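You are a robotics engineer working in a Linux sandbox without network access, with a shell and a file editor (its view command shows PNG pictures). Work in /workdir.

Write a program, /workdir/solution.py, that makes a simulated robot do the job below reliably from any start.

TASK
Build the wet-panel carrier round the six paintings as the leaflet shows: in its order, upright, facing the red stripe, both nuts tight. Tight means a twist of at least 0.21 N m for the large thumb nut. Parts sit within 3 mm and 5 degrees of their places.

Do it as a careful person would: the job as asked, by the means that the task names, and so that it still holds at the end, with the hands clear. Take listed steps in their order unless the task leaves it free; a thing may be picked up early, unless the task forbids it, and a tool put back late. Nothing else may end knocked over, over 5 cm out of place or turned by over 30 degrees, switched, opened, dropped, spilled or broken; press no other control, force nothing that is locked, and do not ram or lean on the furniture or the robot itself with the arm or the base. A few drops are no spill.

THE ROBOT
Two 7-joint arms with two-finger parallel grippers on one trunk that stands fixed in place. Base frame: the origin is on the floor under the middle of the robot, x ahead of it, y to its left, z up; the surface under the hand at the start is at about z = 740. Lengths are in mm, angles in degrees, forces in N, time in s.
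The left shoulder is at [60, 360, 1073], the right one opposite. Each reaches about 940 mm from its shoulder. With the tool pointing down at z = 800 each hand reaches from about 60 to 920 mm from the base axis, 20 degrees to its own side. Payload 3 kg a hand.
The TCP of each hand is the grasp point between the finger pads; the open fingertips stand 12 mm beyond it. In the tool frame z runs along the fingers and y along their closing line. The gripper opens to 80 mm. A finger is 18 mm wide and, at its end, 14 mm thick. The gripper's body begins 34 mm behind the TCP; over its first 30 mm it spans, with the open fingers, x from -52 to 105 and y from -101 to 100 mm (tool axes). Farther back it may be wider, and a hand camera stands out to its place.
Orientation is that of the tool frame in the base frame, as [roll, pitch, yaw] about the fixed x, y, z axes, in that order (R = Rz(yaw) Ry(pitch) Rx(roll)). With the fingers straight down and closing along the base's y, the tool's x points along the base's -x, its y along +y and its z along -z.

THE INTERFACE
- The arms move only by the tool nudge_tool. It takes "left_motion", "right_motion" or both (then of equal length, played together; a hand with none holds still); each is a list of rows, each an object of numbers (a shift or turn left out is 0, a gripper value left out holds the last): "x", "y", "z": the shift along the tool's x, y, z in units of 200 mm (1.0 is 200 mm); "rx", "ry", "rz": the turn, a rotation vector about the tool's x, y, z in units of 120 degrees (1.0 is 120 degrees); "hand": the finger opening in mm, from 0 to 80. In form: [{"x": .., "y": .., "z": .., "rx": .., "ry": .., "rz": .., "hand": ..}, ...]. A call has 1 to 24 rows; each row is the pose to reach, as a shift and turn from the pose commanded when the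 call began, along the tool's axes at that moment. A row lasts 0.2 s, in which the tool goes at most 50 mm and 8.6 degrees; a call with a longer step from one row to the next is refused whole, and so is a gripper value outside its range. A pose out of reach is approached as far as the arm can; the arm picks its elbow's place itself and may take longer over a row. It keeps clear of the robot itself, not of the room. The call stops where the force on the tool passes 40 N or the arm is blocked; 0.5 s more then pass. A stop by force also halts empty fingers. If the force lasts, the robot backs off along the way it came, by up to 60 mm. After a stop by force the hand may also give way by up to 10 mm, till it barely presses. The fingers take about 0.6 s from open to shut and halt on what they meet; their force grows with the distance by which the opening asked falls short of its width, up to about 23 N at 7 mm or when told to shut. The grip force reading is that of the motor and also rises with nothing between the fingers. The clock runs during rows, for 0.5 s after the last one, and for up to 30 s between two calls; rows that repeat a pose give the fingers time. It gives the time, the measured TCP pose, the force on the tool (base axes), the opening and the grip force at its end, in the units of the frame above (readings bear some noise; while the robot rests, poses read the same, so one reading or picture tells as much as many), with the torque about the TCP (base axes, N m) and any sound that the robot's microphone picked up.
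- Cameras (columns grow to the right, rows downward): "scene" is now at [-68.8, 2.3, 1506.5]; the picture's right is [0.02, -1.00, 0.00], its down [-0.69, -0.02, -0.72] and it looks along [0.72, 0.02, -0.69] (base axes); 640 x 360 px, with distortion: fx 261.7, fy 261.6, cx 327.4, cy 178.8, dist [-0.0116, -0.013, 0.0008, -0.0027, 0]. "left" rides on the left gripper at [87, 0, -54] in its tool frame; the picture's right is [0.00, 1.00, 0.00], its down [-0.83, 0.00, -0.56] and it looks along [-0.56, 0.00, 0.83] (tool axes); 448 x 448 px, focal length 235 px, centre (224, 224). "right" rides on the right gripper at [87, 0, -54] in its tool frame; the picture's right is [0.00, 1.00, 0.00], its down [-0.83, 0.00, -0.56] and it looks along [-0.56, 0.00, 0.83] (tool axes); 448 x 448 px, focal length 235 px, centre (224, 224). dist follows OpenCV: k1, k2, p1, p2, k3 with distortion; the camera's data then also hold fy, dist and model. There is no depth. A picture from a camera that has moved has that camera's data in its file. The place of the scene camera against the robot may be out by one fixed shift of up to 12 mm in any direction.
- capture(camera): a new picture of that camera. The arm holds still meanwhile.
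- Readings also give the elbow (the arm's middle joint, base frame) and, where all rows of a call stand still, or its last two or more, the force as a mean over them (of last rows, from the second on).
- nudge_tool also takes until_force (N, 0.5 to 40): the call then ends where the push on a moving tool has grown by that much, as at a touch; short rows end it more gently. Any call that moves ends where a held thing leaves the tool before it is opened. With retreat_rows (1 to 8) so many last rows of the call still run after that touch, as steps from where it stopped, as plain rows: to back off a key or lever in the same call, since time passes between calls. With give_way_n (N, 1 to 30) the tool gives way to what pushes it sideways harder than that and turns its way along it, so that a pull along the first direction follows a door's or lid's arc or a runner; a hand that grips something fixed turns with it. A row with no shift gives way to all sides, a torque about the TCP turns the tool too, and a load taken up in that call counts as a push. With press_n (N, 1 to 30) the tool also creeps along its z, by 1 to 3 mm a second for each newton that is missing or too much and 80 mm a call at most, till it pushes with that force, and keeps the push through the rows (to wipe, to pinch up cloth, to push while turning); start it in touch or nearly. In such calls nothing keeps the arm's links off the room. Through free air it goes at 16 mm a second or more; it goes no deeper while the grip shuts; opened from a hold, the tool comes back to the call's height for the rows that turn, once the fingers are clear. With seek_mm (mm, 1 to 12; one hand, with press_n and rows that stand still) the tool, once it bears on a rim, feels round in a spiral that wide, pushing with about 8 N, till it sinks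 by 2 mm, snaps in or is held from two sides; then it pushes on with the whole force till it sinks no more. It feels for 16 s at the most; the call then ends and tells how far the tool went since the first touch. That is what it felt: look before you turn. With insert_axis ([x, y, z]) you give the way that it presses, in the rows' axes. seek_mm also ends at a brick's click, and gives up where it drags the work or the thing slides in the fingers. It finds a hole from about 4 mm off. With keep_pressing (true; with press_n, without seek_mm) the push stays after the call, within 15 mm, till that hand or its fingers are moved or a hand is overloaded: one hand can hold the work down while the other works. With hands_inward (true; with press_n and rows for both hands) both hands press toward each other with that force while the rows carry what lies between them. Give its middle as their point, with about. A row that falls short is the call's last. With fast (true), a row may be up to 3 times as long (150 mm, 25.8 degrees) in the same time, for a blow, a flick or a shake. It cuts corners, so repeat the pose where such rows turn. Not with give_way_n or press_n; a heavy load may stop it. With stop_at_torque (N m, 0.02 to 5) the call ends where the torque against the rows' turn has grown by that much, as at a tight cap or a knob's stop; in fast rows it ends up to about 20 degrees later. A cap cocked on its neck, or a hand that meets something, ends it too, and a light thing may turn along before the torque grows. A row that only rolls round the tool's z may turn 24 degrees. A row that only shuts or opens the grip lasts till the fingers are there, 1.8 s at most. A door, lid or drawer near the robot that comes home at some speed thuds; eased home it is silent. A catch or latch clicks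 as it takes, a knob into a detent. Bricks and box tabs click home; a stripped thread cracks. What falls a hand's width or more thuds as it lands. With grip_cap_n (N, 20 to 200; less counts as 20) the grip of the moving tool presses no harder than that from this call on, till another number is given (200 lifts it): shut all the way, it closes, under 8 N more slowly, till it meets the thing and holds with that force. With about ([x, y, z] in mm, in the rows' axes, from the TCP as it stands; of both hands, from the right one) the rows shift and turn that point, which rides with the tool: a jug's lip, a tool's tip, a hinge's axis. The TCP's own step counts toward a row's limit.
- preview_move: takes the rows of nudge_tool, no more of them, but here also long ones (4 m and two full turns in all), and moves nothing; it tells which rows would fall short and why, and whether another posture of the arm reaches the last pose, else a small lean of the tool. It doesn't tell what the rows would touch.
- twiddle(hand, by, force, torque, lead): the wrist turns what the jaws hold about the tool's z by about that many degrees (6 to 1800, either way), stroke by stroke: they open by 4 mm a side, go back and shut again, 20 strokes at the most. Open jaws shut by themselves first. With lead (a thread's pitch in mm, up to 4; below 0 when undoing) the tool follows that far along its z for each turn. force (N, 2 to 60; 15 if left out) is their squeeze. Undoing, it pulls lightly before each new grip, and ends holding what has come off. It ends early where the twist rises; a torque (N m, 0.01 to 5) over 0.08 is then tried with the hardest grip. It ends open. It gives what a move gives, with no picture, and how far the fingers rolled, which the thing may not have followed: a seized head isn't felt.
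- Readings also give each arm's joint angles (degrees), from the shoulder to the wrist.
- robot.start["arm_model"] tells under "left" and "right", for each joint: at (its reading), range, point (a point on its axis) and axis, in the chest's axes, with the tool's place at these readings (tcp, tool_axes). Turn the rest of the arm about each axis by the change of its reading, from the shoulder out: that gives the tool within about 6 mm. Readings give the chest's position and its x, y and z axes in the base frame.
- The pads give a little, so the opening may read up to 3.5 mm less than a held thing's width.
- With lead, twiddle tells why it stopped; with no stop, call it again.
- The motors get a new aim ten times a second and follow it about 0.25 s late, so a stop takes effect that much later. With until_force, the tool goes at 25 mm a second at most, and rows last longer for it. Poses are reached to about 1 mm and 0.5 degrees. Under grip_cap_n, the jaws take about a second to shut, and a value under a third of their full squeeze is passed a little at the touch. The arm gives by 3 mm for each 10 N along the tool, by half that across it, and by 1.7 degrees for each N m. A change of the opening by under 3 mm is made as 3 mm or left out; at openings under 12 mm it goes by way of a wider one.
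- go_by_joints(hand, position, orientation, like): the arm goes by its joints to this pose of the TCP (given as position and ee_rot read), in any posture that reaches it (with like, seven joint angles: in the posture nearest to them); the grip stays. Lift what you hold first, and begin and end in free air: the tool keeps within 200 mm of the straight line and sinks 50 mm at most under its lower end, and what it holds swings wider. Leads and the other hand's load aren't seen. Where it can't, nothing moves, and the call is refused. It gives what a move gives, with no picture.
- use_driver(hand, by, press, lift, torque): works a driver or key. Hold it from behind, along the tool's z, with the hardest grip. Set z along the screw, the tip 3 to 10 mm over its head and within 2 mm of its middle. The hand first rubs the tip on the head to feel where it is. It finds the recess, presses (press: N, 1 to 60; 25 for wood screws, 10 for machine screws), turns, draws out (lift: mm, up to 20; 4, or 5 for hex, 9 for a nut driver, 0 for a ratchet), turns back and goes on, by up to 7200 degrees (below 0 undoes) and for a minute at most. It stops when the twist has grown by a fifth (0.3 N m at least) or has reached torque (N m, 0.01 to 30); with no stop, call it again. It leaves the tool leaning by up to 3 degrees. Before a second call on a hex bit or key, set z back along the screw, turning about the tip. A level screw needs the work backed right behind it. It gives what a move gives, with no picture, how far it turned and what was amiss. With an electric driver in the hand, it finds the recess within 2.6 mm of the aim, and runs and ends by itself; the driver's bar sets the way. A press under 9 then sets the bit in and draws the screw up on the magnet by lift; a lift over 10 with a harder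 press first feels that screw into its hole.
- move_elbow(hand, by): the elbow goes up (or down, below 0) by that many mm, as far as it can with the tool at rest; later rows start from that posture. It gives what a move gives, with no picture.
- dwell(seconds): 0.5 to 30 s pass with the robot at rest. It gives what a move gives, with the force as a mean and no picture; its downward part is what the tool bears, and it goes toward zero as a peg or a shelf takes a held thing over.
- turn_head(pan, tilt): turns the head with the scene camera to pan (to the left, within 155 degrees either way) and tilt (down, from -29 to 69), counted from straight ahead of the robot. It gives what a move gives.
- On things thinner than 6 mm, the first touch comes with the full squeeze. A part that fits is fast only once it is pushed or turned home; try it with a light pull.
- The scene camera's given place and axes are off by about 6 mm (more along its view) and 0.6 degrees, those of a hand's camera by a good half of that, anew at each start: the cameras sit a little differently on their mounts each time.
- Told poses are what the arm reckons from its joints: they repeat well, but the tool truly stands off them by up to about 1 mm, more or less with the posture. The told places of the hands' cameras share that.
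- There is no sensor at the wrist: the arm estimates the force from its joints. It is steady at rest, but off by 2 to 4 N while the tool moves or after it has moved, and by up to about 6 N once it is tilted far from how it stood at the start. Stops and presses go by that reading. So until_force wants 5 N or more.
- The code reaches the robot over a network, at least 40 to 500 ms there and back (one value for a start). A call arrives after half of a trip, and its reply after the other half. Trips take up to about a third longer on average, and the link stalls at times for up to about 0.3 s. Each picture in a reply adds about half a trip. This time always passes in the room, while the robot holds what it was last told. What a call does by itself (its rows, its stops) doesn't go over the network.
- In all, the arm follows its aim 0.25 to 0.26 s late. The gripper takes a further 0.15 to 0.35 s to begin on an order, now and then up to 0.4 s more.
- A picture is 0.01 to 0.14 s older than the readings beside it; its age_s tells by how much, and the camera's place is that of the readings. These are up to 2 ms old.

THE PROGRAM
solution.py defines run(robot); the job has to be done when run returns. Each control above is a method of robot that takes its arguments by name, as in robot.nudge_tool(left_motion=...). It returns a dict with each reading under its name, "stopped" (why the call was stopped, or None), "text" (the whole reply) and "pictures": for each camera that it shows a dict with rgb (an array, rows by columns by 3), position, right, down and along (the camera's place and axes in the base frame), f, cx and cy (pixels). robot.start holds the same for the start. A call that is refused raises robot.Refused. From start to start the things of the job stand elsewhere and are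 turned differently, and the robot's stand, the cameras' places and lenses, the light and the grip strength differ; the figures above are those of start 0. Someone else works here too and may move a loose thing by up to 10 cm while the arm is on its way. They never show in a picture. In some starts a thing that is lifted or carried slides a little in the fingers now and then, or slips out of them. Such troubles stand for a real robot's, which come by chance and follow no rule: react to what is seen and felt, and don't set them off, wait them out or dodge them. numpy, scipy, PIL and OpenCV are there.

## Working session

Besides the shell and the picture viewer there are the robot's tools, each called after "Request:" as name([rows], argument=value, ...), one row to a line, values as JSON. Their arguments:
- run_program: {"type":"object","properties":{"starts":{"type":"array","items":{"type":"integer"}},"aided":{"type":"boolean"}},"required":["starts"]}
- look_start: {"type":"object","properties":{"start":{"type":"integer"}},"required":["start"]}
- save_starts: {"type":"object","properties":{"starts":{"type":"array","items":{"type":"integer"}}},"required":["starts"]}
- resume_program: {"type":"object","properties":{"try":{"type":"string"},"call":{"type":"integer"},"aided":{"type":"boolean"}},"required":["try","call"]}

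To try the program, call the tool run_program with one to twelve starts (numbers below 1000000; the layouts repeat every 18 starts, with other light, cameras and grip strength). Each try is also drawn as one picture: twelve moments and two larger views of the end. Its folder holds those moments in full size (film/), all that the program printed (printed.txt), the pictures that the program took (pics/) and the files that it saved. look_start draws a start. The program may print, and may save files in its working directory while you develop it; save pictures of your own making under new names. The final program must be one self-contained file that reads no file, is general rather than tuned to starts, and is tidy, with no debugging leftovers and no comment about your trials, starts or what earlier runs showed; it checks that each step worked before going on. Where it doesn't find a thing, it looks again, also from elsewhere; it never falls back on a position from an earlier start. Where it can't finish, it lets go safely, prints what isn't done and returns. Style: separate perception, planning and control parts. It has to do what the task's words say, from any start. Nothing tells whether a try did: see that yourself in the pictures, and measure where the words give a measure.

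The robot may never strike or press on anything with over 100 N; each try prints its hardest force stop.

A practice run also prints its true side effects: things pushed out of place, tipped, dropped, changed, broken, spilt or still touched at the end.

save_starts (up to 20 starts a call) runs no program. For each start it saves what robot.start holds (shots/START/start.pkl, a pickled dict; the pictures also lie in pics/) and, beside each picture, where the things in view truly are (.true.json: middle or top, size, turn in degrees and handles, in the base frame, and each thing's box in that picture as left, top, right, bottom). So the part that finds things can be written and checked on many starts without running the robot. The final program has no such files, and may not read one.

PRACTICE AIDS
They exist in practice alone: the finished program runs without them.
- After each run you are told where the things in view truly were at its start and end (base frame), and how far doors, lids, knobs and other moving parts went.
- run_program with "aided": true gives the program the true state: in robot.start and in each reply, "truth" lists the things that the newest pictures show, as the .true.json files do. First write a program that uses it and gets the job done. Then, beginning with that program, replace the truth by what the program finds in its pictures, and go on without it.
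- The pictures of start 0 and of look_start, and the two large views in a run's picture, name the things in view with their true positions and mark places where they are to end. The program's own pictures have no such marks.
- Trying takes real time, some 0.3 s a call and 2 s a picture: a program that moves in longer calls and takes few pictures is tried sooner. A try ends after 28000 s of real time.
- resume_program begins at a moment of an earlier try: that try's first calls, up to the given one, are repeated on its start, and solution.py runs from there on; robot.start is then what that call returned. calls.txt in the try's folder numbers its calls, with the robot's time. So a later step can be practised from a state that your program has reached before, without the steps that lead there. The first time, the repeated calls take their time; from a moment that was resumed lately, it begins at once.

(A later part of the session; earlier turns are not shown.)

```bash
cd /workdir; cat src/g_bench.py src/b_vision.py
```

```text
# =====================================================================================
# Perception: keeping track while the hands work
# =====================================================================================

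# A way in which a held part may have slid: how far down, how far round that to search, and how much better it has to
# fit to be believed. A panel is seen edge-on, so that its slides are easily mistaken.
Slide = namedtuple("Slide", "sunk spans doubt", defaults=(0, (0,) * 6, 0.0))
STILL, SHIFTED, TURNING = Slide(), Slide(0, (12, 0, 0, 0, 0, 0), 0.03), (9, 0, 9, 0, 12, 0)
SLIDES = {None: [STILL, *(Slide(sunk, doubt=0.04) for sunk in range(3, 22, 3)), Slide(0, TURNING, 0.12), Slide(10, TURNING, 0.12)],
          "guard": [STILL, Slide(0, TURNING, 0.35)],
          "painting": [STILL, *(Slide(sunk, doubt=0.15) for sunk in range(4, 29, 3)), Slide(0, TURNING, 0.25), Slide(12, TURNING, 0.25)]}
SLIDES["bar"] = SLIDES[None] + [SHIFTED]
SLIDES["handle"] = SLIDES["bar"] + [Slide(0, (2, 0, 0, 20, 0, 0), 0.08)]


class Bench:
    """What is known of the things on the table, and the looks that keep it true."""

    # Poses of the left hand to look over the table from: x, y, z, yaw and lean. The right hand's mirror them.
    TOURS = (((470, 480, 1080, 0, -15), (700, 540, 1080, -60, -15), (720, 270, 1080, -80, -15),
              (470, 140, 1080, -20, -15), (640, 140, 1080, 70, -15), (600, 230, 1110, -15, 15)),
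             ((560, 600, 1060, -45, -10), (760, 420, 1060, -130, -15), (560, 300, 1060, 0, -25),
              (660, 150, 1060, -40, -12), (480, 200, 1060, -75, -15), (620, 330, 1060, 90, -15)))
    TILES = list(itertools.product((500, 820), range(-560, 561, 280)))
    # How far the six values of a pose may be off: for a part in its holder, in the fingers, and on the floor.
    PLAY = {"wall": (0.3, 0.5, 0, 0, 0, 0.3), "guard": (3, 0.4, 0, 1.5, 0, 0.4), "painting": (3, 0.4, 0, 1.5, 0, 0.4)}
    HELD = {"wall": (2, 0.4, 2, 0.7, 2, 0.6), "guard": (0.15, 0.3, 0.2, 0.5, 0.2, 0.5), "painting": (1.2, 0.2, 1, 0.5, 0.8, 0.5),
            "bar": (1, 0.3, 1, 0.5, 1, 0.3), "handle": (1, 0.3, 1, 0.5, 1, 0.3), "nut": (0.6, 0.2, 0.35, 0.1, 0.7, 0)}
    SEATED = {"wall": (0.4, 0.3, 0.1, 0.1, 0.3, 0.1), "bar": (0.7, 0.7, 0.1, 0, 0, 0.4), "handle": (0.7, 0.7, 0.1, 0, 0, 0.4)}

    def __init__(self, arms):
        self.arms, self.parts, self.area, self.front = arms, [], None, None
        self.doubted, self.lost, self.unchecked = set(), {}, set()

    @property
    def floor(self):
        return floor_of(self.parts)

    def room(self, hand, *without):
        return Room(hand, [part for part in self.parts if part not in without], self.arms.tools, self.arms.gaps, self.front)

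    def park(self, hand):
        if np.abs(self.arms.tools[hand] - PARK[hand]).max() > 3:
            self.arms.travel(self.room(hand), PARK[hand])

    def tour(self, poses):
        views = []
        for hand in HANDS:
            self.park(other(hand))
            for x, y, z, yaw, lean in poses:
                self.arms.travel(self.room(hand), tool_pose(x, y * SIDE[hand], z, yaw * SIDE[hand], lean), 80)
                views.append(self.arms.picture(hand))
        return views

    def survey(self):
        """Looks over the whole table, and once more from elsewhere if something isn't found."""
        views = []
        for poses in self.TOURS:
            views += self.tour(poses)
            if self.parts:
                missing = [part.name for part in self.catch_up(views)]
            else:
                parts, missing = first_scene(views)
                if not missing:
                    self.parts, (self.area, self.front) = parts, table_area(views, parts)
            note("survey", missing, self)  #dbg
            if not missing:
                return
        raise Missing("can't make out the " + ", ".join(missing))

    def catch_up(self, views):
        """Fits the known things anew, and looks for those that have gone or fallen. Returns the ones not found."""
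        self.unchecked.update(of_kind(self.lost, *SMALL))
        strays = [part for part in self.parts
                  if (part in self.lost if part.parent else part.kind in SLABS or tilt_of(part.pose) > ASKEW)]
        gone = follow_up(views, [part for part in self.parts if part not in strays])
        strays += [wall for wall in of_kind(self.parts, "wall") if wall.parent is self.floor and self.floor not in gone
                   and wall not in strays and support(views, self.parts, wall)[0] < 0.45]
        for part in strays + of_kind(gone, *SMALL):
            last = self.lost.get(part, part.world())
            spots = [last[:2, 3]] + sorted(map(np.array, self.TILES), key=lambda tile: np.linalg.norm(tile - last[:2, 3]))
            found = find_fallen(views, self.parts, part, last, spots, 230)
            note("fallen", part, found, views, self)  #dbg
            gone = [thing for thing in gone if thing is not part] + [part] * (not found)
        self.lost = {part: pose for part, pose in self.lost.items() if part in gone}
        return gone

    def inspect(self, part):
        """Looks closely, and from several sides, at a part that has fallen and at the things round it."""
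        self.unchecked.discard(part)
        target, views = middle_of(part), []
        hand = min(HANDS, key=lambda hand: np.linalg.norm(target - shoulder(hand)))
        self.park(other(hand))
        for heading in np.multiply((-90, 0, 90, 180), -SIDE[hand]):
            for pose in itertools.islice(viewpoints(self.room(hand), target, heading), 1):
                self.arms.travel(self.room(hand), pose, 80)
                views.append(self.arms.picture(hand))
        for base in bases_of(self.parts):
            if base is not part and np.linalg.norm(middle_of(base) - target) < 230:
                refind(views, self.parts, base)
        found = len(views) > 1 and find_fallen(views, self.parts, part, part.pose, [target[:2]], 140)
        note("fallen", part, found, views, self)  #dbg
        if not found:
            raise Missing(f"the {part.name} isn't where it was")

    def sight(self, hand, part, shift=6.0, turn=3.0):
        """Fits a part from just above it. Trouble if it isn't where it was; less will do once a survey has borne it out."""
        views, base = [self.arms.picture(hand)], part.base
        before = base.pose, part.pose
        if part.kind in LONG:
            search_along(views, self.parts, part)
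        else:
            search(views, self.parts, base, sliding(base, shift, turn), (1, 1, 1, 1, 1, 0.6))
        freedoms = {base: sliding(base)}
        if part is not base:
            search(views, self.parts, part, np.multiply(self.PLAY[part.kind], (2, 0, 0, 2.7, 0, 0)), (0.7, 1, 1, 0.4, 1, 1))
            freedoms[part] = self.PLAY[part.kind]
        refine(views, self.parts, freedoms)
        note("sight", part, before, views, self)  #dbg
        if support(views, self.parts, part)[0] < (0.35 if part in self.doubted else 0.53 if part is base else 0.6):
            base.pose, part.pose = before
            self.doubted.add(part)
            self.lost[part] = part.world()
            raise Missing(f"the {part.name} isn't where it was")
        self.doubted.discard(part)
        return views

    def check_along(self, hand, part):
        """Trouble if a long part between the fingers has been moved along its length, which they can't feel."""
        pose = part.pose
        search_along([self.arms.picture(hand)], self.parts, part)
        shift, part.pose = np.linalg.norm((part.pose - pose)[:2, 3]), pose
        note("along", part, shift)  #dbg
        if shift > 7:
            raise Trouble(f"the {part.name} has been moved")

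    def check_loose(self, views):
        """Trouble if a small part that the views should show well has gone."""
        for part in loose(self.parts):
            pose = part.pose
            if support(views, self.parts, part)[1] > 10:
                search(views, self.parts, part, sliding(part, 5, 2), (1, 1, 1, 1, 1, 1))
                share, part.pose = support(views, self.parts, part)[0], pose
                note("loose", part, share)  #dbg
                if share < 0.2:
                    raise Missing(f"the {part.name} has been moved")

    def fit_held(self, hand, part, gripped, slides=None):
        """Fits a part in the fingers, where it was gripped or has slid to since. Returns the views."""
        views, answers = [self.arms.picture(hand)], []
        down, usual = -self.arms.tools[hand][2, :3], support(views, self.parts, part)[1]
        for sunk, spans, doubt in slides or SLIDES.get(part.kind, SLIDES[None]):
            part.pose = frame(*sunk * down) @ gripped
            for _ in range(2 * any(spans)):
                search(views, self.parts, part, spans, (1.5 if spans[2] else 0.4, 1, 1.5, 1, 0.8, 1))
            start = part.pose
            refine(views, self.parts, {part: self.HELD[part.kind]}, tolerances=(2.5, 1.5, 1.0))
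            share, amount = support(views, self.parts, part)
            answers.append((share * amount / max(amount, 0.8 * usual, 1) - doubt, start, part.pose))
        share, part.pose, _ = max(answers, key=lambda answer: answer[0])
        note("held", part, gripped, answers, self)  #dbg
        if share < 0.2:
            raise Trouble(f"the {part.name} doesn't show in the fingers")
        return views

    def fit_over(self, views, part, base):
        """Fits a held part together with the thing that it is to go on, so that the camera's errors cancel."""
        freedoms = {part: self.HELD[part.kind], base: sliding(base, 1.5, 0.7), views[0]: VIEW_SLACK}
        freedoms.update({thing: self.SEATED[thing.kind] for thing in of_kind(self.parts, *self.SEATED) if thing.parent is base})
        before = part.pose, base.pose  #dbg
        refine(views, self.parts, freedoms, tolerances=(2.5, 1.5, 1.0, 0.7))
        note("over", part, base, before, views, self)  #dbg

    def fit_touch(self, hand, part, drop):
        """Takes in that a held part hangs lower than it seemed. A picture's error lies mostly along its line of sight."""
        sight = part.pose[:3, 3] - CAMERA_MOUNT[:3, 3]
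        part.pose = frame(*sight * drop / -(self.arms.tools[hand][2, :3] @ sight)) @ part.pose

    def check_floor(self, views, shift=5.0, turn=2.0):
        """Finds the floor in a hand's views. Trouble if it isn't near where it was."""
        floor, pose = self.floor, self.floor.pose
        search(views, self.parts, floor, sliding(floor, shift, turn), (0.8, 0.8, 1, 1, 1, 0.4))
        refine(views, self.parts, {floor: sliding(floor, 2, 1)})
        share = support(views, self.parts, *moving_parts(self.parts, [floor]))[0]
        note("floor", floor, pose, share)  #dbg
        if share < 0.35:
            floor.pose = pose
            raise Missing("the floor isn't where it was")

    def seat_miss(self, hand, part, seat):
        """How far above its seat a part stands that has been let go, in mm at its higher end; infinite if not there."""
        views = [self.arms.picture(hand)]
        self.check_floor(views, 2.5, 1.0)
        answers = []
        for height in (0, 10, 30):
            part.pose = raised(seat, height)
            if height:
                search(views, self.parts, part, (1.2, 0, 10, 0, 4, 0), (0.6, 1, 1, 1, 1, 1))
            refine(views, self.parts, {part: (0.5, 0.4, 1.5, 0.3, 0.8, 0.3 * (part.kind != "nut"))}, tolerances=(1.5, 1.0))
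            answers.append((support(views, self.parts, part)[0] - 0.1 * (height > 0), part.pose))
        share, pose = max(answers, key=lambda answer: answer[0])
        note("seat", part, seat, answers)  #dbg
        part.pose = seat
        ends = apply(pose, box_corners(np.array(part.shape.bounds) * [1, 1, 0]))
        return ends[:, 2].max() - seat[2, 3] if share > 0.3 else np.inf

    def fit_nut(self, hand, nut):
        """Finds the floor again, which turning drags a little, and how high a nut stands on its rod."""
        views = [self.arms.picture(hand)]
        self.check_floor(views)
        search(views, self.parts, nut, (0, 0, 4, 0, 0, 0), (1, 1, 0.4, 1, 1, 1))
        refine(views, self.parts, {nut: (0, 0, 2, 0, 0, 0), self.floor: sliding(self.floor, 1, 0.5)})
        note("nutfit", nut, views, self)  #dbg

    def mouth(self, seat):
        """A panel's pose with its lower edge in the mouths of its grooves, as the two walls really stand."""
        walls = [wall for wall in of_kind(self.parts, "wall") if wall.parent is self.floor]
        ends = [apply(wall.pose, (8 - GROOVE_DEPTH, seat[1, 3] * np.sign(wall.pose[0, 0]), WALL_HEIGHT)) for wall in walls]
        line = (ends[1] - ends[0]) * np.sign((ends[1] - ends[0])[0] * seat[0, 0])
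        return self.floor.pose @ frame(*np.mean(ends, 0), np.degrees(np.arctan2(line[1], line[0])))


# =====================================================================================
# Perception: fitting poses to edges
# =====================================================================================

class Camera(Posed):
    """A camera's told place on its hand, and what has been learnt about how it really sits, as a pose in that frame."""

    def __init__(self, name, mount=CAMERA_MOUNT):
        self.name, self.mount, self.pose = name, mount, np.eye(4)


class View(Posed):
    """One picture, with the state of both hands at its time."""

    def __init__(self, camera, picture, tools, gaps):
        self.camera, self.tools, self.gaps = camera, dict(tools), dict(gaps)
        self.focal = np.array([picture["f"], picture.get("fy", picture["f"])], float)
        self.centre = np.array([picture["cx"], picture["cy"]], float) - 0.5
        rgb = np.asarray(picture["rgb"])
        if "dist" in picture:
            matrix = np.array([[self.focal[0], 0, self.centre[0]], [0, self.focal[1], self.centre[1]], [0, 0, 1]])
            rgb = cv2.undistort(rgb, matrix, np.asarray(picture["dist"], float))
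        self.rgb = rgb.astype(np.float32)
        self.size = np.array(rgb.shape[1::-1])
        self.told = camera_pose(picture)
        self.pose = np.eye(4)
        self.free = np.ones(rgb.shape[:2], bool)
        if camera.name in HANDS:
            self.tools[camera.name] = self.told @ inverse(camera.mount)
            self._mask_fingers()

    @property
    def eye(self):
        """The camera's pose: as told, with the mount's correction and this picture's own."""
        return self.told @ self.camera.pose @ self.pose

    def project(self, points, eye=None):
        local = apply(inverse(self.eye if eye is None else eye), points)
        depth = np.maximum(local[..., 2], 1.0)
        return local[..., :2] / depth[..., None] * self.focal + self.centre, depth

    def shows(self, pixels, margin=3):
        inside = ((pixels >= margin) & (pixels < self.size - 1 - margin)).all(-1)
        index = np.where(inside[..., None], np.round(pixels), 0).astype(int)
        return inside & self.free[index[..., 1], index[..., 0]]

    def sample(self, pixels, image=None):
        flat = np.asarray(pixels, np.float32).reshape(len(pixels), -1, 2)
        values = cv2.remap(self.rgb if image is None else image, flat[..., 0], flat[..., 1], cv2.INTER_LINEAR,
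                           borderMode=cv2.BORDER_REPLICATE)
        return values.reshape(pixels.shape[:-1] + values.shape[2:])

    def _mask_fingers(self):
        mask = np.zeros(self.free.shape, np.uint8)
        for box in finger_boxes(self.gaps[self.camera.name]):
            pixels, _ = self.project(box_corners(box), self.camera.mount @ self.camera.pose)
            cv2.fillConvexPoly(mask, cv2.convexHull(np.round(pixels).astype(np.int32)), 1)
        mask[-40:] = 1
        self.free = cv2.dilate(mask, np.ones((7, 7), np.uint8)) == 0


def camera_pose(picture):
    pose = np.eye(4)
    pose[:3, :3] = Rotation.from_matrix(np.column_stack([picture[k] for k in ("right", "down", "along")])).as_matrix()
    pose[:3, 3] = picture["position"]
    return pose


def told_mount(tool, picture):
    """Where a picture puts its camera on the tool. About a millimetre off the usual place is the readings' own error."""
    offset = (inverse(tool @ CAMERA_MOUNT) @ camera_pose(picture))[:3, 3]
    return CAMERA_MOUNT @ frame(*offset * (np.abs(offset) > 1.2))


def box_corners(box):
    return np.array(list(itertools.product(*box.T)))


def hidden(points, view, parts):
    """Which of the points lie behind a part or behind the other hand."""
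    solids = [(part.world(view.tools), part.shape.boxes) for part in parts]
    solids += [(view.tools[hand], np.concatenate([finger_boxes(view.gaps[hand]), PALM_BOXES]))
               for hand in HANDS if hand != view.camera.name]
    blocked = np.zeros(len(points), bool)
    for pose, boxes in solids:
        back = inverse(pose)
        start = apply(back, points)
        ray = apply(back, view.eye[:3, 3]) - start
        ray[np.abs(ray) < 1e-6] = 1e-6
        hull = np.array([[boxes[:, 0].min(0), boxes[:, 1].max(0)]])
        near = np.flatnonzero(crosses(start, ray, hull) & ~blocked)
        blocked[near] = crosses(start[near], ray[near], boxes + [[0.15], [-0.15]])
    return blocked


def crosses(start, ray, boxes):
    ends = (boxes[None] - start[:, None, None]) / ray[:, None, None]
    enter, leave = ends.min(2).max(2), ends.max(2).min(2)
    return ((enter < leave) & (leave > 0) & (enter < 1)).any(1)


class Edges:
    """The pieces of edge that a view should show, and the contrast found across each of them."""

    STEP = 0.5

    def __init__(self, view, parts, scene, reach):
        self.view, self.parts = view, parts
        eye = view.eye[:3, 3]
        columns = []
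        for index, part in enumerate(parts):
            pose, pieces = part.world(view.tools), part.shape.pieces
            middle, along = apply(pose, pieces[:, :3]), pieces[:, 3:6] @ pose[:3, :3].T
            middle += pieces[:, 10:] * unit(np.cross(along, eye - middle) + 1e-9)
            columns.append(np.c_[middle, along * pieces[:, 6:7], pieces[:, 7:10] @ pose[:3, :3].T,
                                 apply(inverse(pose), middle), np.full(len(pieces), index)])
        table = np.vstack(columns)
        pixel, depth = view.project(table[:, :3])
        span = view.project(table[:, :3] + table[:, 3:6] / 2)[0] - view.project(table[:, :3] - table[:, 3:6] / 2)[0]
        length = np.linalg.norm(span, axis=1)
        keep = np.flatnonzero((depth > 25) & (length > 1.5) & view.shows(pixel - span * 0.4) & view.shows(pixel + span * 0.4))
        for shift in (-0.3, 0.3):
            keep = keep[~hidden(table[keep, :3] + shift * table[keep, 3:6], view, scene)]
        table, self.pixel, span, length = table[keep], pixel[keep], span[keep], length[keep]
        self.local, self.owner = table[:, 9:12], table[:, 12].astype(int)
        self.normal = span[:, ::-1] * [1, -1] / length[:, None]
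        self.offsets = np.arange(-reach, reach + 0.1, self.STEP)
        self.weight = np.minimum(length / 8, 1.0)
        self.contrast = np.zeros((len(keep), len(self.offsets)))
        if len(keep):
            self.weight *= np.where(self._crowded(), 0.15, 1.0)
            darker = ((view.project(table[:, :3] + table[:, 6:9])[0] - self.pixel) * self.normal).sum(1)
            self.contrast = self._contrast(span, np.sign(np.round(darker, 2)))

    def _crowded(self):
        """Pieces that run so close beside another that the two blur into one."""
        first, second = cKDTree(self.pixel).query_pairs(9.0, output_type="ndarray").T
        across = np.abs(((self.pixel[first] - self.pixel[second]) * self.normal[first]).sum(1))
        close = (np.abs((self.normal[first] * self.normal[second]).sum(1)) > 0.95) & (across < 2.6) & (across > 0.15)
        crowded = np.zeros(len(self.pixel), bool)
        crowded[first[close]] = crowded[second[close]] = True
        return crowded

    def _contrast(self, span, darker):
        offsets = np.arange(self.offsets[0] - 2.5, self.offsets[-1] + 2.6, self.STEP)
        grid = (self.pixel[:, None, None] + offsets[None, :, None, None] * self.normal[:, None, None]
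                + np.linspace(-0.38, 0.38, 7)[None, None, :, None] * span[:, None, None])
        profile = self.view.sample(grid).mean(2)
        slope = gaussian_filter1d(profile, 0.6 / self.STEP, axis=1, order=1)[:, 5:-5] / self.STEP
        light, warm, green = np.moveaxis(slope @ OPPONENT, -1, 0)
        contrast = np.sqrt(light ** 2 + warm ** 2 + green ** 2)
        contrast *= np.where(light * darker[:, None] > 0, 0.2, 1.0)
        return contrast * np.sqrt(150 / (profile.mean((1, 2))[:, None] + 25))

    def misfit(self):
        """Where the pieces are now expected, as offsets from where they were looked for, and in the room."""
        points = np.zeros_like(self.local)
        for index, part in enumerate(self.parts):
            mine = self.owner == index
            points[mine] = apply(part.world(self.view.tools), self.local[mine])
        return ((self.view.project(points)[0] - self.pixel) * self.normal).sum(1), points

    def jacobian(self, points, item):
        """Change of those offsets with a twist of a part, a camera's mount or a view."""
        view, eye = self.view, self.view.eye
        local = apply(inverse(eye), points)
        scaled = self.normal * view.focal / local[:, 2:]
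        gradient = np.c_[scaled, -(scaled * local[:, :2]).sum(1) / local[:, 2]] @ eye[:3, :3].T
        if isinstance(item, Part):
            pose = view.tools[item.parent] @ pads(item.pose) if item.held else item.world(view.tools)
            gradient *= np.array([part.rides_on(item) for part in self.parts])[self.owner][:, None]
        else:
            pose = eye
            gradient *= -float(item is view or item is view.camera)
        return np.c_[gradient @ pose[:3, :3], np.radians(np.cross(points - pose[:3, 3], gradient)) @ pose[:3, :3]]

    def nearest(self, expected, tolerance):
        """Offset and sureness of the edge in the picture that best answers each piece."""
        contrast = self.contrast
        peak = (contrast[:, 1:-1] >= contrast[:, :-2]) & (contrast[:, 1:-1] > contrast[:, 2:])
        closeness = np.exp(-0.5 * ((self.offsets[1:-1] - expected[:, None]) / tolerance) ** 2)
        best = np.argmax(peak * np.sqrt(contrast[:, 1:-1]) * sureness(contrast[:, 1:-1]) * closeness, axis=1) + 1
        rows = np.arange(len(best))
        before, at, after = (contrast[rows, best + k] for k in (-1, 0, 1))
        fine = np.clip(0.5 * (after - before) / np.maximum(2 * at - before - after, 1e-6), -0.5, 0.5)
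        return self.offsets[best] + fine * self.STEP, sureness(at) * peak[rows, best - 1]


OPPONENT = np.array([[0.33, 0.8, 0.6], [0.34, 0.0, -1.2], [0.33, -0.8, 0.6]], np.float32)


def sureness(contrast):
    return contrast ** 2 / (contrast ** 2 + 25.0)


def moving_parts(scene, items):
    return [part for part in scene if any(part.rides_on(item) for item in items)]


def search(views, scene, part, spans, steps):
    """Moves the part to the best pose on a grid of twists in its own frame."""
    axes = [np.arange(-round(span / step), round(span / step) + 1) * step if span else [0.0]
            for span, step in zip(spans, steps)]
    twists = np.array(list(itertools.product(*axes)), np.float32)
    total = np.zeros(len(twists))
    for view in views:
        probe = Edges(view, moving_parts(scene, [part]), scene, 1)
        if not len(probe.pixel):
            continue
        rates = np.abs(probe.jacobian(probe.misfit()[1], part))
        edges = Edges(view, probe.parts, scene, int(np.clip(np.percentile(rates @ spans, 90) + 2, 4, 45)))
        rates = edges.jacobian(edges.misfit()[1], part).astype(np.float32) / edges.STEP
        blur = max(np.median(np.abs(rates) @ (np.array(steps) * (np.array(spans) > 0))) * 0.25, 0.7)
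        answer = gaussian_filter1d(sureness(edges.contrast / 1.5), blur, axis=1)
        answer = (answer - answer.mean(1, keepdims=True)) * edges.weight[:, None]
        answer[:, [0, -1]] = 0
        last = answer.shape[1] - 1
        for piece, rate in zip(answer, rates):
            total += piece[np.clip(twists @ rate + (last / 2 + 0.5), 0, last).astype(int)]
    part.shift(twists[np.argmax(total - 1e-6 * np.abs(twists).sum(1))].astype(float))


def refine(views, scene, freedoms, steady=(), tolerances=(2.0, 1.0, 0.7)):
    """Fits poses to the edges. freedoms gives, for each part, camera or view, how far its six values may be off.

    Parts in steady are taken as known and help to place the cameras.
    Returns the standard error left in each of those values.
    """
    items = list(freedoms)
    parts = moving_parts(scene, [item for item in items if isinstance(item, Part)] + list(steady))
    starts = [item.pose for item in items]
    spread = np.concatenate([freedoms[item] for item in items]).astype(float)
    loose = spread > 0
    prior = 1 / spread[loose] ** 2
    for tolerance in tolerances:
        all_edges = [Edges(view, parts, scene, int(2.5 * tolerance + 2)) for view in views]
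        for _ in range(3):
            matrix = np.diag(prior)
            vector = -prior * np.concatenate([item.shift_since(start) for start, item in zip(starts, items)])[loose]
            for edges in all_edges:
                if not len(edges.pixel):
                    continue
                expected, points = edges.misfit()
                found, sure = edges.nearest(expected, tolerance * 1.5)
                error = found - expected
                weight = edges.weight * sure / (1 + (error / (0.7 * tolerance)) ** 2) ** 2 / 0.5 ** 2
                rates = np.hstack([edges.jacobian(points, item) for item in items])[:, loose]
                matrix += rates.T @ (rates * weight[:, None])
                vector += rates.T @ (weight * error)
            step = np.zeros(len(spread))
            step[loose] = np.linalg.solve(matrix, vector)
            for item, twist in zip(items, step.reshape(-1, 6)):
                item.shift(twist)
    errors = np.zeros(len(spread))
    errors[loose] = np.sqrt(np.diag(np.linalg.inv(matrix)))
    return dict(zip(items, errors.reshape(-1, 6)))


def support(views, scene, *parts):
    """The share of the parts' edges that the views bear out, and how many pieces of edge they should show."""
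    agreed = expected = 0.0
    for view in views:
        edges = Edges(view, parts, scene, 3)
        if len(edges.pixel):
            found, sure = edges.nearest(np.zeros(len(edges.pixel)), 1.0)
            agreed += (edges.weight * np.minimum(1.4 * sure, 1) * np.exp(-0.5 * (found / 0.8) ** 2)).sum()
            expected += edges.weight.sum()
    return agreed / max(expected, 1.0), expected


def evidence(views, scene, *parts):
    """How many more of the parts' pieces of edge the views bear out than belie."""
    share, amount = support(views, scene, *parts)
    return (2 * share - 1) * amount


def search_along(views, scene, part):
    """Fits a long part that may also have been moved along its length."""
    start, answers = part.pose, []
    for shift in range(-108, 109, 12):
        part.pose = start @ frame(x=shift)
        search(views, scene, part, (7, 5, 0, 0, 0, 3), (0.7, 1, 1, 1, 1, 0.6))
        refine(views, scene, {part: (2, 2, 0, 0, 0, 2)}, tolerances=(1.5, 1.0))
        answers.append((evidence(views, scene, part) - 4 * (shift != 0), part.pose))
    part.pose = max(answers, key=lambda answer: answer[0])[1]
```

```bash
cd /workdir; cat src/c_finding.py
```

```text
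# =====================================================================================
# Perception: finding the things on the table
# =====================================================================================

class Overhead:
    """What several views agree on at a given height, as maps seen from above.

    A cell holds a level edge's strength times the cosine and sine of twice its direction,
    so that clutter cancels out, and how far it stands out by the warm colour of wood.
    """

    CELL = 3.0

    def __init__(self, views, area, known, farthest=750.0):
        self.views, self.low, self.farthest = views, np.array(area[0], float), farthest
        self.count = np.ceil((np.array(area[1]) - self.low) / self.CELL).astype(int)
        self.masks = [uncovered(view, known).astype(np.float32) for view in views]
        self.levels = {}

    def level(self, height):
        if height not in self.levels:
            xs, ys = np.meshgrid(*[low + (np.arange(2 * count) - 0.5) * self.CELL / 2
                                   for low, count in zip(self.low, self.count)], indexing="ij")
            points = np.stack([xs, ys, np.full(xs.shape, TABLE + height)], -1)
            total, weights = 0.0, 0.6
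            for view, mask in zip(self.views, self.masks):
                pixels, depth = view.project(points)
                distance = np.linalg.norm(points - view.eye[:3, 3], axis=-1)
                weight = view.sample(pixels, mask) * view.shows(pixels) * np.clip((self.farthest - distance) / 250, 0, 1)
                total = total + weight[..., None] * self._features(view.sample(pixels), depth / view.focal[0])
                weights = weights + weight
            agreed = cv2.resize((total / weights[..., None]).astype(np.float32), tuple(self.count[::-1]),
                                interpolation=cv2.INTER_AREA)
            edges, warm = agreed[..., :2], np.maximum(agreed[..., 2] - 0.3, 0)
            self.levels[height] = np.dstack([cv2.GaussianBlur(edges, (0, 0), 0.6) - 0.7 * cv2.GaussianBlur(edges, (0, 0), 3.5),
                                             cv2.GaussianBlur(warm, (0, 0), 1.0) - cv2.GaussianBlur(warm, (0, 0), 9.0)])
        return self.levels[height]

    def _features(self, image, pixel_size):
        smooth = cv2.GaussianBlur(image @ OPPONENT, (0, 0), 0.7)
        along_x, along_y = (cv2.Sobel(smooth, cv2.CV_32F, *order, scale=0.125) for order in ((0, 1), (1, 0)))
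        xx, yy, xy = ((a * b).sum(-1) for a, b in ((along_x, along_x), (along_y, along_y), (along_x, along_y)))
        light = np.abs(smooth[..., 0]) + 25
        contrast = np.sqrt((xx + yy) * 150 / light) * pixel_size / (self.CELL / 2)
        strength = sureness(contrast / 1.6) / (xx + yy + 1e-6)
        return np.dstack([(yy - xx) * strength, -2 * xy * strength, np.clip(smooth[..., 1] / light * 6 - 0.5, 0, 1)])

    def likely_poses(self, group, count, yaws, rest=frame()):
        """The poses at which a group of parts fits best, the best first. rest is how it lies over a point of the table."""
        marks = landmarks(group, rest)
        pad = int(np.linalg.norm(marks[:, :2], axis=1).max() / self.CELL) + 2
        maps = {height: np.pad(self.level(height), ((pad, pad), (pad, pad), (0, 0))) for height in set(marks[:, 2])}
        peaks = []
        for yaw in yaws:
            cells = np.round(apply(frame(yaw=yaw), marks[:, :3])[:, :2] / self.CELL).astype(int) + pad
            score, answers = np.zeros(self.count, np.float32), {}
            for (i, j), (height, direction) in zip(cells, marks[:, 2:]):
                if (height, direction) not in answers:
                    twice = np.radians(2 * (direction + yaw))
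                    answers[height, direction] = maps[height] @ np.float32(Z if direction < 0 else [np.cos(twice), np.sin(twice), 0])
                score += answers[height, direction][i:i + self.count[0], j:j + self.count[1]]
            tops = np.argwhere(score >= cv2.dilate(score, np.ones((7, 7), np.uint8)))
            tops = tops[np.argsort(-score[tuple(tops.T)])[:count]]
            peaks += [(score[i, j], *(self.low + np.array([i, j]) * self.CELL), yaw) for i, j in tops]
        chosen = []
        for _, *peak in sorted(peaks, reverse=True):
            if all(np.hypot(peak[0] - x, peak[1] - y) > 14 or abs(wrap(peak[2] - yaw)) > 15 for x, y, yaw in chosen):
                chosen.append(peak)
            if len(chosen) == count:
                break
        return [frame(x, y, TABLE, yaw) @ rest for x, y, yaw in chosen]


def uncovered(view, parts):
    """The pixels of a view that show neither the fingers nor one of the parts."""
    mask = np.zeros(view.free.shape, np.uint8)
    for part in parts:
        for box in part.shape.boxes if part.kind == "leaflet" else part.shape.hull:
            pixels, depth = view.project(apply(part.world(view.tools), box_corners(box)))
            if depth.min() > 20:
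                cv2.fillConvexPoly(mask, cv2.convexHull(np.round(pixels).astype(np.int32)), 1)
    return view.free & (cv2.dilate(mask, np.ones((3, 3), np.uint8)) == 0)


WOOD = {"wall": list(itertools.product([0], np.linspace(-70, 70, 13), (20, 64, WALL_HEIGHT))),
        "stand": list(itertools.product((-15, 15), np.linspace(-58, 58, 9), [STAND_HEIGHT])),
        "bar": list(itertools.product(np.linspace(-108, 108, 9), (-16, 16), [BAR_HEIGHT]))}


def landmarks(group, rest):
    """What shows of a group from above: x, y, height and an edge's direction, or -1 for wood."""
    placed = [(rest @ inverse(group[0].world()) @ part.world(), part) for part in group]

    def covered(points):
        return any(crosses(apply(inverse(pose), points), 500 * pose[2:3, :3] + 1e-6, part.shape.boxes).any() for pose, part in placed)

    marks = []
    for pose, part in placed:
        marks += [(*apply(pose, point), -1) for point in WOOD.get(part.kind, ()) if tilt_of(pose) < 1]
        for piece in part.shape.pieces:
            along = pose[:3, :3] @ piece[3:6]
            if abs(along[2]) < 0.4 and (piece[6] > 6.2 or part.kind != "wall"):
                across = unit(np.cross(along, Z))
                middle = apply(pose, piece[:3]) + piece[10] * across
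                if not covered(middle + [[-1.5], [1.5]] * across + (2 + abs(piece[10])) * Z):
                    marks.append((*middle, np.round(np.degrees(np.arctan2(along[1], along[0]))) % 180))
    return np.round(np.array(marks) / [1, 1, 4, 1]) * [1, 1, 4, 1]


def new_group(kind):
    """A thing as it stands at the start: the part that is on the table, followed by those that it holds."""
    base = Part(kind, frame(z=TABLE))
    if kind == "stand":
        return [base, Part("wall", frame(z=STAND_HEIGHT), base)]
    if kind == "rack":
        return [base] + [Part("painting" if slot else "guard", frame(0, y, SLOT_FLOOR), base) for slot, y in enumerate(SLOT_Y)]
    return [base]


MOUNT_SLACK = (3, 3, 4.5, 0.35, 0.35, 0.35)
VIEW_SLACK = (0.5, 0.5, 0.5, 0.06, 0.06, 0.06)
TURNS = {"nut": [0], "rack": range(0, 360, 4), "leaflet": range(-130, -49, 2)}


def sliding(part, shift=3.0, turn=2.0):
    """How far the six values of a part that stands on the table may be off."""
    return shift, shift, 0, 0, 0, turn * (part.kind != "nut")


def group_support(views, scene, group):
    """How well the views bear out a group of parts; its weakest member counts half."""
    shares = []
    for part in group:
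        share, amount = support(views, scene, part)
        shares.append((share * amount + 0.3 * 5) / (amount + 5))
    return (np.mean(shares) + min(shares)) / 2


def calibrate(views, scene, tolerances):
    """Fits the cameras' mounts together with the things that stand on the table."""
    freedoms = {part: sliding(part, 4, 3) for part in scene if part.parent is None}
    freedoms.update({view.camera: MOUNT_SLACK for view in views})
    refine(views, scene, freedoms, tolerances=tolerances)


def find_floor(views, area):
    """Finds the floor with cameras that aren't calibrated yet, and calibrates them on it."""
    floor, cameras, answers = Part("floor", frame(z=TABLE)), {view.camera for view in views}, []
    for floor.pose in Overhead(views, area, []).likely_poses([floor], 3, range(0, 180, 4)):
        for camera in cameras:
            camera.pose = np.eye(4)
        calibrate(views, [floor], (7, 5, 4, 3, 2, 1))
        answers.append((group_support(views, [floor], [floor]), floor.pose, {camera: camera.pose for camera in cameras}))
    DEBUG.append(("floor", [a[:2] for a in answers]))  #dbg
    share, floor.pose, mounts = max(answers, key=lambda answer: answer[0])
    for camera in cameras:
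        camera.pose = mounts[camera]
    return floor, share


def locate(group, views, known, overhead, tries=4):
    """Puts a group of parts where the views bear it out best, clear of the known ones. Returns that support."""
    base, scene, answers = group[0], known + group, [(0.0, group[0].pose)]
    taken = Solids.of_parts([part for part in known if part.holder is None])
    flips = (0, 180) if base.kind == "stand" else (0,)
    for pose in overhead.likely_poses(group, 60, TURNS.get(base.kind, range(0, 180, 4))):
        for flip in flips:
            base.pose = pose @ frame(yaw=flip)
            if Solids.of_parts(group).gap_to(taken) > -5:
                search(views, scene, base, sliding(base, 6, 4), (1.2, 1.2, 1, 1, 1, 1))
                refine(views, scene, {base: sliding(base)}, tolerances=(1.5, 1.0))
                answers.append((group_support(views, scene, group), base.pose))
        if len(answers) > tries * len(flips) and max(share for share, _ in answers) > 0.62:
            break
    DEBUG.append((base.kind, answers[1:]))  #dbg
    share, base.pose = max(answers, key=lambda answer: answer[0])
    return share


def colours_at(views, scene, part, points):
    """The colours of points of a part in each view that shows them, and nan in the others."""
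    colours = []
    for view in views:
        spots = apply(part.world(view.tools), points)
        pixels, depth = view.project(spots)
        shown = view.shows(pixels) & ~hidden(spots, view, scene) & (depth > 30) & (depth < 750)
        colours.append(np.where(shown[:, None], view.sample(pixels[None])[0], np.nan))
    return np.array(colours)


def known_mean(values, default=0.0):
    values = values[np.isfinite(values)]
    return values.mean() if len(values) > 5 else default


def stripe_lead(views, scene, floor):
    """How much redder the floor is along the edge where its stripe should be than along the opposite one."""
    redness = []
    for y in (-78, 78):
        red, green, _ = colours_at(views, scene, floor, [(x, y, FLOOR_TOP + 0.5) for x in range(-50, 51, 5)]).T
        redness.append(known_mean((red - green) / (red + green + 10)))
    return redness[0] - redness[1]


def groove_lead(views, scene, wall):
    """How much more the face that should be grooved is striped at the grooves' pitch than the other face."""
    depths = []
    for x in (8.3, -8.3):
        line = [(x, y, z) for z in (40, 60, 80, 100) for y in np.arange(-72, 72, 2.25)]
        light = np.log(colours_at(views, scene, wall, line).sum(2) + 30).reshape(len(views), 4, 8, 8)
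        wave = (light * np.exp(2j * np.pi * np.arange(8) / 8)).mean(3).reshape(len(views), -1)
        depths.append(max(abs(known_mean(row)) for row in wave))
    return depths[0] - depths[1]


def facing(views, part, sign):
    """The views that look at one side of a panel from well off its plane."""
    return [view for view in views if sign * unit(apply(inverse(part.world(view.tools)), view.eye[:3, 3]))[1] > 0.2]


def faces_backward(views, scene, painting):
    """Whether the side that should be painted is plain, while the other one shows a picture."""
    spreads = []
    for sign in (-1, 1):
        grid = [(x, 2.3 * sign, z) for x in range(-66, 67, 4) for z in range(56, 95, 4)]
        shown = [colours[colours.max(1) < 250] for colours in colours_at(facing(views, painting, sign), scene, painting, grid)]
        spreads.append([(colours / (colours.sum(1, keepdims=True) + 20)).std(0).sum() for colours in shown if len(colours) > 200])
    painting.spreads = spreads  #dbg
    return all(spreads) and max(spreads[0]) < 0.028 and min(spreads[1]) > 2.5 * max(spreads[0])


HUES = {"purple": (285, 30), "blue": (216, 20), "green": (108, 28), "yellow": (47, 9), "orange": (27, 7), "red": (5, 9)}


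def hue_shares(views, scene, painting):
    """How much of each of the hues a painting shows. Its top edge, where others shine on it least, counts half."""
    edge = colours_at(views, scene, painting, [(x, 0, PAINTING_HEIGHT + 0.3) for x in range(-70, 71, 2)])
    faces = [colours_at(facing(views, painting, sign), scene, painting,
                        [(x, 2.3 * sign, z) for x in range(-68, 69, 4) for z in range(60, 97, 6)]) for sign in (-1, 1)]
    hues, weights = [], []
    for group in ([edge], faces):
        colours = np.nan_to_num(np.concatenate([np.zeros((1, 3))] + [some.reshape(-1, 3) for some in group]))
        hue, saturation, value = cv2.cvtColor(np.float32(colours[None] / 255), cv2.COLOR_RGB2HSV)[0].T
        weight = np.clip(saturation - 0.12, 0, 0.4) * np.minimum(value * 3, 1)
        hues.append(hue)
        weights.append(weight / (weight.sum() + 3))
    hue, weight = np.concatenate(hues), np.concatenate(weights)
    return {name + " painting": np.exp(-0.5 * (wrap(hue - middle) / width) ** 2) @ weight / (weight.sum() + 0.1)
            for name, (middle, width) in HUES.items()}


def name_paintings(views, scene, paintings):
    """Names the paintings after their colours. Returns how much of its colour the faintest one shows."""
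    shares = [list(hue_shares(views, scene, painting).values()) for painting in paintings]
    rows, columns = linear_sum_assignment(-np.log(np.array(shares) + 0.02))
    for row, column in zip(rows, columns):
        paintings[row].name = list(HUES)[column] + " painting"
    DEBUG.append(("colours", np.array(shares)))  #dbg
    return np.array(shares)[rows, columns].min()


WORK_AREA = ((300, -740), (1020, 740))
THINGS = ("rack", "rack", "handle", "bar", "stand", "stand", "nut", "nut")
FOUND = 0.55


def turn_round(part):
    part.pose = part.pose @ frame(yaw=180)


def read_details(views, parts):
    """Settles what the outlines leave open: the sides of the stripe, the grooves and the pictures, and the colours.

    Returns whether the stripe and the colours were plain to see.
    """
    floor = next(part for part in parts if part.kind == "floor")
    if stripe_lead(views, parts, floor) < 0:
        turn_round(floor)
    for part in parts:
        if part.kind == "wall" and groove_lead(views, parts, part) < -0.08:
            turn_round(part)
        if part.kind == "painting" and faces_backward(views, parts, part):
            turn_round(part)
    clearness = name_paintings(views, parts, [part for part in parts if part.kind == "painting"])
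    DEBUG.append(("details", stripe_lead(views, parts, floor), clearness))  #dbg
    return stripe_lead(views, parts, floor) > 0.04 and clearness > 0.15


def first_scene(views):
    """All the things of the job as the views show them, and the names of those that they leave in doubt."""
    floor, share = find_floor(views, WORK_AREA)
    parts, doubts = [floor], [] if share >= FOUND else ["floor"]
    for kind in THINGS:
        group = new_group(kind)
        share = locate(group, views, parts, Overhead(views, WORK_AREA, parts))
        if share < FOUND:
            doubts.append(kind)
            continue
        parts += group
        if kind != "nut":
            calibrate(views, parts, (2, 1))
    if not doubts and not read_details(views, parts):
        doubts.append("colours")
    leaflet, middle = new_group("leaflet"), floor.pose[:2, 3]
    if locate(leaflet, views, parts, Overhead(views, (middle + (100, -450), middle + (560, 450)), parts, 1000)) > 0.45:
        parts += leaflet
    return parts, doubts


def table_area(views, parts):
    """The corners of a rectangle that is all table, and the x of the table's front edge if that shows.

    The rectangle is that round the parts, widened toward the table's edges.
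    """
    corners = np.concatenate([apply(part.world(), box_corners(np.array(part.shape.bounds)))[:, :2]
                              for part in parts if part.kind != "leaflet"])
    inner = np.array([corners.min(0), corners.max(0)])
    area, front = inner.copy(), None
    for side, axis in ((0, 0), (0, 1), (1, 1)):
        outward, strip = 2 * side - 1, inner.copy()
        strip[:, axis] = np.sort(inner[side, axis] + outward * np.array([-15, 285]))
        lines = Overhead(views, strip, parts).level(0)[..., 0] * (2 * axis - 1)
        places = strip[0, axis] + Overhead.CELL * np.flatnonzero(np.percentile(lines, 35, axis=1 - axis) > 0.15)
        if len(places):
            edge = places[outward * places < (outward * places).min() + 8].mean()
            area[side, axis] = outward * max(outward * edge - 17, outward * inner[side, axis])
            front = edge if axis == 0 else front
    return area, front


def bases_of(parts):
    return [part for part in parts if part.parent is None and part.kind != "leaflet"]


def group_of(parts, base):
    return [base] + [part for part in parts if part.base is base and part is not base]


def refind(views, parts, base):
    """Fits a thing on the table anew, with all that it bears, if the views show it near its place. Returns their support."""
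    pose = base.pose
    search(views, parts, base, sliding(base, 9, 5), (1.2, 1.2, 1, 1, 1, 1))
    refine(views, parts, {base: sliding(base)}, tolerances=(1.5, 1.0))
    share, amount = support(views, parts, *group_of(parts, base))
    DEBUG.append(("follow", base.kind, share))  #dbg
    if share < FOUND or amount < 8:
        base.pose = pose
    return share * (base.pose is not pose)


def follow_up(views, parts):
    """Fits the known things anew, and looks all over for those that have gone or fit poorly. Returns the ones not found."""
    shares = {base: refind(views, parts, base) for base in bases_of(parts)}
    gone = [base for base in shares if not shares[base] and (len(group_of(parts, base)) > 1 or base.kind not in ("rack", "stand"))]
    for base in gone + [base for base in shares if base.kind in SMALL and 0 < shares[base] < 0.68]:
        group, pose = group_of(parts, base), base.pose
        known = [part for part in parts if part.base is not base and part.base not in gone]
        locate(group, views, known, Overhead(views, WORK_AREA, known))
        share, amount = support(views, known + group, *group)
        DEBUG.append(("follow", "located", share, amount))  #dbg
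        if share < max(FOUND, shares[base] + 0.05, 0.5 + 4 / max(amount, 1)):
            base.pose = pose
            continue
        gone = [thing for thing in gone if thing is not base]
        if base.kind == "floor" and stripe_lead(views, parts, base) < 0:
            turn_round(base)
    return gone


# =====================================================================================
# Perception: finding what has fallen
# =====================================================================================

# The ways in which a part that has fallen may lie, and the heights of the table, the holders and the carrier under it.
ATTITUDES = {"painting": [frame(roll=roll) for roll in (0, 20, 40, 60, 77, 90)] + [frame(pitch=8, roll=90)],
             "guard": [frame(roll=roll) for roll in (0, 30, 60, 90)] + [frame(pitch=8, roll=90)],
             "wall": [frame(pitch=pitch) for pitch in (0, 81, 90, 99, -81, -90, -99)],
             "bar": [frame(), frame(roll=180)], "handle": [frame(), frame(roll=100)],
             "nut": [frame(), frame(roll=180)] + [frame(yaw=yaw, roll=90) for yaw in range(0, 360, 45)]}
LEVELS = (0, 18)
ANYHOW = (6, 6, 6, 6, 6, 4)
Guess = namedtuple("Guess", "gain share parent pose")


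def middle_of(part):
    return apply(part.world(), np.mean(part.shape.bounds, axis=0))


def glimpse(view, point):
    """How large things at a point appear in a view; 0 if it doesn't show the point."""
    pixel, depth = view.project(point[None])
    return float(view.shows(pixel, 25)[0]) / np.linalg.norm(point - view.eye[:3, 3]) * (depth[0] > 30)


def best_views(views, point, count=6):
    return sorted(views, key=lambda view: -glimpse(view, point))[:count]


def holder_places(parts, part):
    """The free places that a part may have dropped into, each as a holder and a pose on it."""
    places = [(floor_of(parts), raised(seats[0], (THREAD_START - NUT_SEAT) * (name == "nut")))
              for name, step in LEAFLET if name == part.name for seats in step]
    if part.kind == "wall":
        places += [(stand, frame(z=STAND_HEIGHT, yaw=yaw)) for stand in of_kind(parts, "stand") for yaw in (0, 180)]
    if part.kind in PANELS:
        places += [(rack, frame(0, y, SLOT_FLOOR)) for rack in of_kind(parts, "rack") for y in SLOT_Y]
    return [(holder, pose) for holder, pose in places
            if not any(thing is not part and thing.parent is holder and np.abs(thing.pose - pose)[1:3, 3].max() < 10
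                       and (thing.kind in PANELS or abs(thing.pose[0, 3] - pose[0, 3]) < 10) for thing in parts)]


def at_rest(part, others):
    """Whether a part lies on the table or on the other solids, and not in them. A slab that slants has to lean on them."""
    solids = Solids([(part.pose, part.shape.boxes)])
    height, gap = solids.lowest() - TABLE, solids.gap_to(others)
    slants = part.kind in SLABS and np.abs(part.pose[2, :3]).max() < np.cos(np.radians(8))
    return height > -4 and gap > -9 and (gap < 4 or height < 4 and not slants)


def wood_share(views, scene, slab):
    """How much of a slab's faces has the warm colour of wood, leaving out what the sun bleaches."""
    middle, width, half, height = SLABS[slab.kind]
    grid = itertools.product(np.linspace(-0.9, 0.9, 13) * width, (-half - 0.3, half + 0.3), np.linspace(-0.7, 0.7, 5) * height)
    red, _, blue = colours_at(views, scene, slab, apply(middle, list(grid))).T
    return known_mean(np.clip((red - blue) / (red + blue + 20) * 12 - 0.8, 0, 1)[blue < 200], 1.0)


def weigh(views, parts, part, bonus=0.0):
    """The guess that a part is where it is put; its gain tells how much better the views are explained with it than without."""
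    others = [thing for thing in parts if thing is not part]
    near = [thing for thing in others if np.linalg.norm(middle_of(thing) - middle_of(part)) < 220]
    gain = evidence(views, parts, part, *near) - (evidence(views, others, *near) if near else 0)
    if part.kind == "painting":
        gain -= 400 * max(0.2 - hue_shares(views, parts, part)[part.name], 0)
    elif part.kind in SLABS:
        gain -= 120 * max(0.6 - wood_share(views, parts, part), 0)
    return Guess(gain + bonus, support(views, parts, part)[0], part.parent, part.pose)


def holder_guesses(views, parts, part):
    for part.parent, pose in holder_places(parts, part):
        for shift in range(-40, 41, 20) if part.parent.kind == "rack" else [0]:
            part.pose = pose @ frame(x=shift)
            near = best_views(views, middle_of(part))
            if part.parent.kind == "rack":
                search(near, parts, part, (10, 0, 0, 5, 0, 0), (1, 1, 1, 0.5, 1, 1))
            refine(near, parts, {part: (0.7, 0.7, 0.2, 0.7, 0.3, 0.3)}, tolerances=(1.5, 1.0))
            yield weigh(near, parts, part, 10)


def free_guesses(views, parts, part, spot, span, expected):
    """Guesses for a part that lies anyhow within a span of a spot, among them the pose that it is expected at."""
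    others = Solids((thing.world(), thing.shape.boxes) for thing in parts if thing is not part)
    overhead = Overhead(best_views(views, np.r_[spot, TABLE], 8), (spot - span, spot + span), [])
    part.parent, poses = None, [expected]
    for attitude, level in itertools.product(ATTITUDES[part.kind], LEVELS):
        rest = raised(attitude, level - Solids([(attitude, part.shape.boxes)]).lowest())
        likely = overhead.likely_poses([part], 40, TURNS.get(part.kind, range(0, 360, 4)), rest)
        poses += [pose for pose in likely if Solids([(pose, part.shape.boxes)]).gap_to(others) > -12][:5]
    for part.pose in poses:
        near = best_views(views, middle_of(part))
        refine(near, parts, {part: ANYHOW}, tolerances=(4, 3, 2, 1))
        apart = all(np.linalg.norm(middle_of(thing) - middle_of(part)) > 8 for thing in parts if thing is not part)
        if apart and at_rest(part, others):
            yield weigh(near, parts, part)


def sky_lead(views, scene, painting):
    """How much paler the side that should be painted is along its top than along its foot; nan if it doesn't show."""
    paleness = []
    for heights in (range(78, 95, 4), range(18, 35, 4)):
        strip = [(x, -2.3, z) for x in range(-66, 67, 4) for z in heights]
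        colours = colours_at(facing(views, painting, -1), scene, painting, strip).reshape(-1, 3)
        paleness.append(known_mean(colours.min(1) / (colours.max(1) + 5), np.nan))
    return paleness[0] - paleness[1]


def choose_twin(views, parts, panel, expected):
    """Of the four poses of a panel that have the same outline, takes the one that its picture and its past suggest."""
    middle, answers = frame(z=panel.shape.bounds[1][2] / 2), []
    for panel.pose in [panel.pose @ middle @ turn @ inverse(middle)
                       for turn in (frame(), frame(yaw=180), frame(roll=180), frame(pitch=180))]:
        likeness = (np.sum(panel.world()[:3, :3] * expected[:3, :3]) - 1) / 2
        lead = np.nan_to_num(sky_lead(views, parts, panel), nan=0.08) if panel.kind == "painting" else panel.world()[2, 2]
        answers.append((lead + 0.06 * likeness, panel.pose))
    DEBUG.append(("twins", [a[0] for a in answers]))  #dbg
    panel.pose = max(answers, key=lambda answer: answer[0])[1]


def levelled(part, axis):
    """A loose part's pose, turned about its middle till an axis of its own is vertical."""
    up, middle = part.pose[:3, :3] @ axis * np.sign(part.pose[2, :3] @ axis), middle_of(part)
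    turn = unit(np.cross(up, Z) + 1e-12) * np.degrees(np.arccos(min(up[2], 1.0)))
    return from_twist(np.r_[middle, turn]) @ frame(*-middle) @ part.pose


def on_table(part, pose):
    return raised(pose, TABLE - Solids([(pose, part.shape.boxes)]).lowest())


def find_fallen(views, parts, part, expected, spots, span):
    """Looks for a part in the free holders and round the spots, one after the other. False if it isn't found."""
    before, ends = (part.parent, part.pose), (part.world(), expected)
    found = list(holder_guesses(views, parts, part))
    for spot in spots:
        found += free_guesses(views, parts, part, spot, span, expected)
        if any(guess.share > 0.78 and guess.gain > 45 for guess in found):
            break
    DEBUG.append(("fallen", sorted(found, key=lambda guess: -guess.gain)))  #dbg

    def credit(guess):
        place = Part(part.kind, guess.pose, guess.parent).world()
        return guess.gain - max(min(np.linalg.norm((place - end)[:2, 3]) for end in ends) - 120, 0) / 15

    best = max(found, key=credit, default=None)
    if best is None or credit(best) < (8 if part.kind == "nut" else 15) or best.share < 0.45:
        part.parent, part.pose = before
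        return False
    part.parent, part.pose = best.parent, best.pose
    if part.kind in PANELS:
        choose_twin(best_views(views, middle_of(part)), parts, part, expected)
    steepest = np.eye(3)[np.argmax(np.abs(part.pose[2, :3]))]
    if part.parent is None and abs(part.pose[2, :3] @ steepest) > np.cos(np.radians(3.5)):
        part.pose = levelled(part, steepest)
        if abs(on_table(part, part.pose) - part.pose)[2, 3] < 3:
            part.pose = on_table(part, part.pose)
    return True


DEBUG = []  #dbg
```

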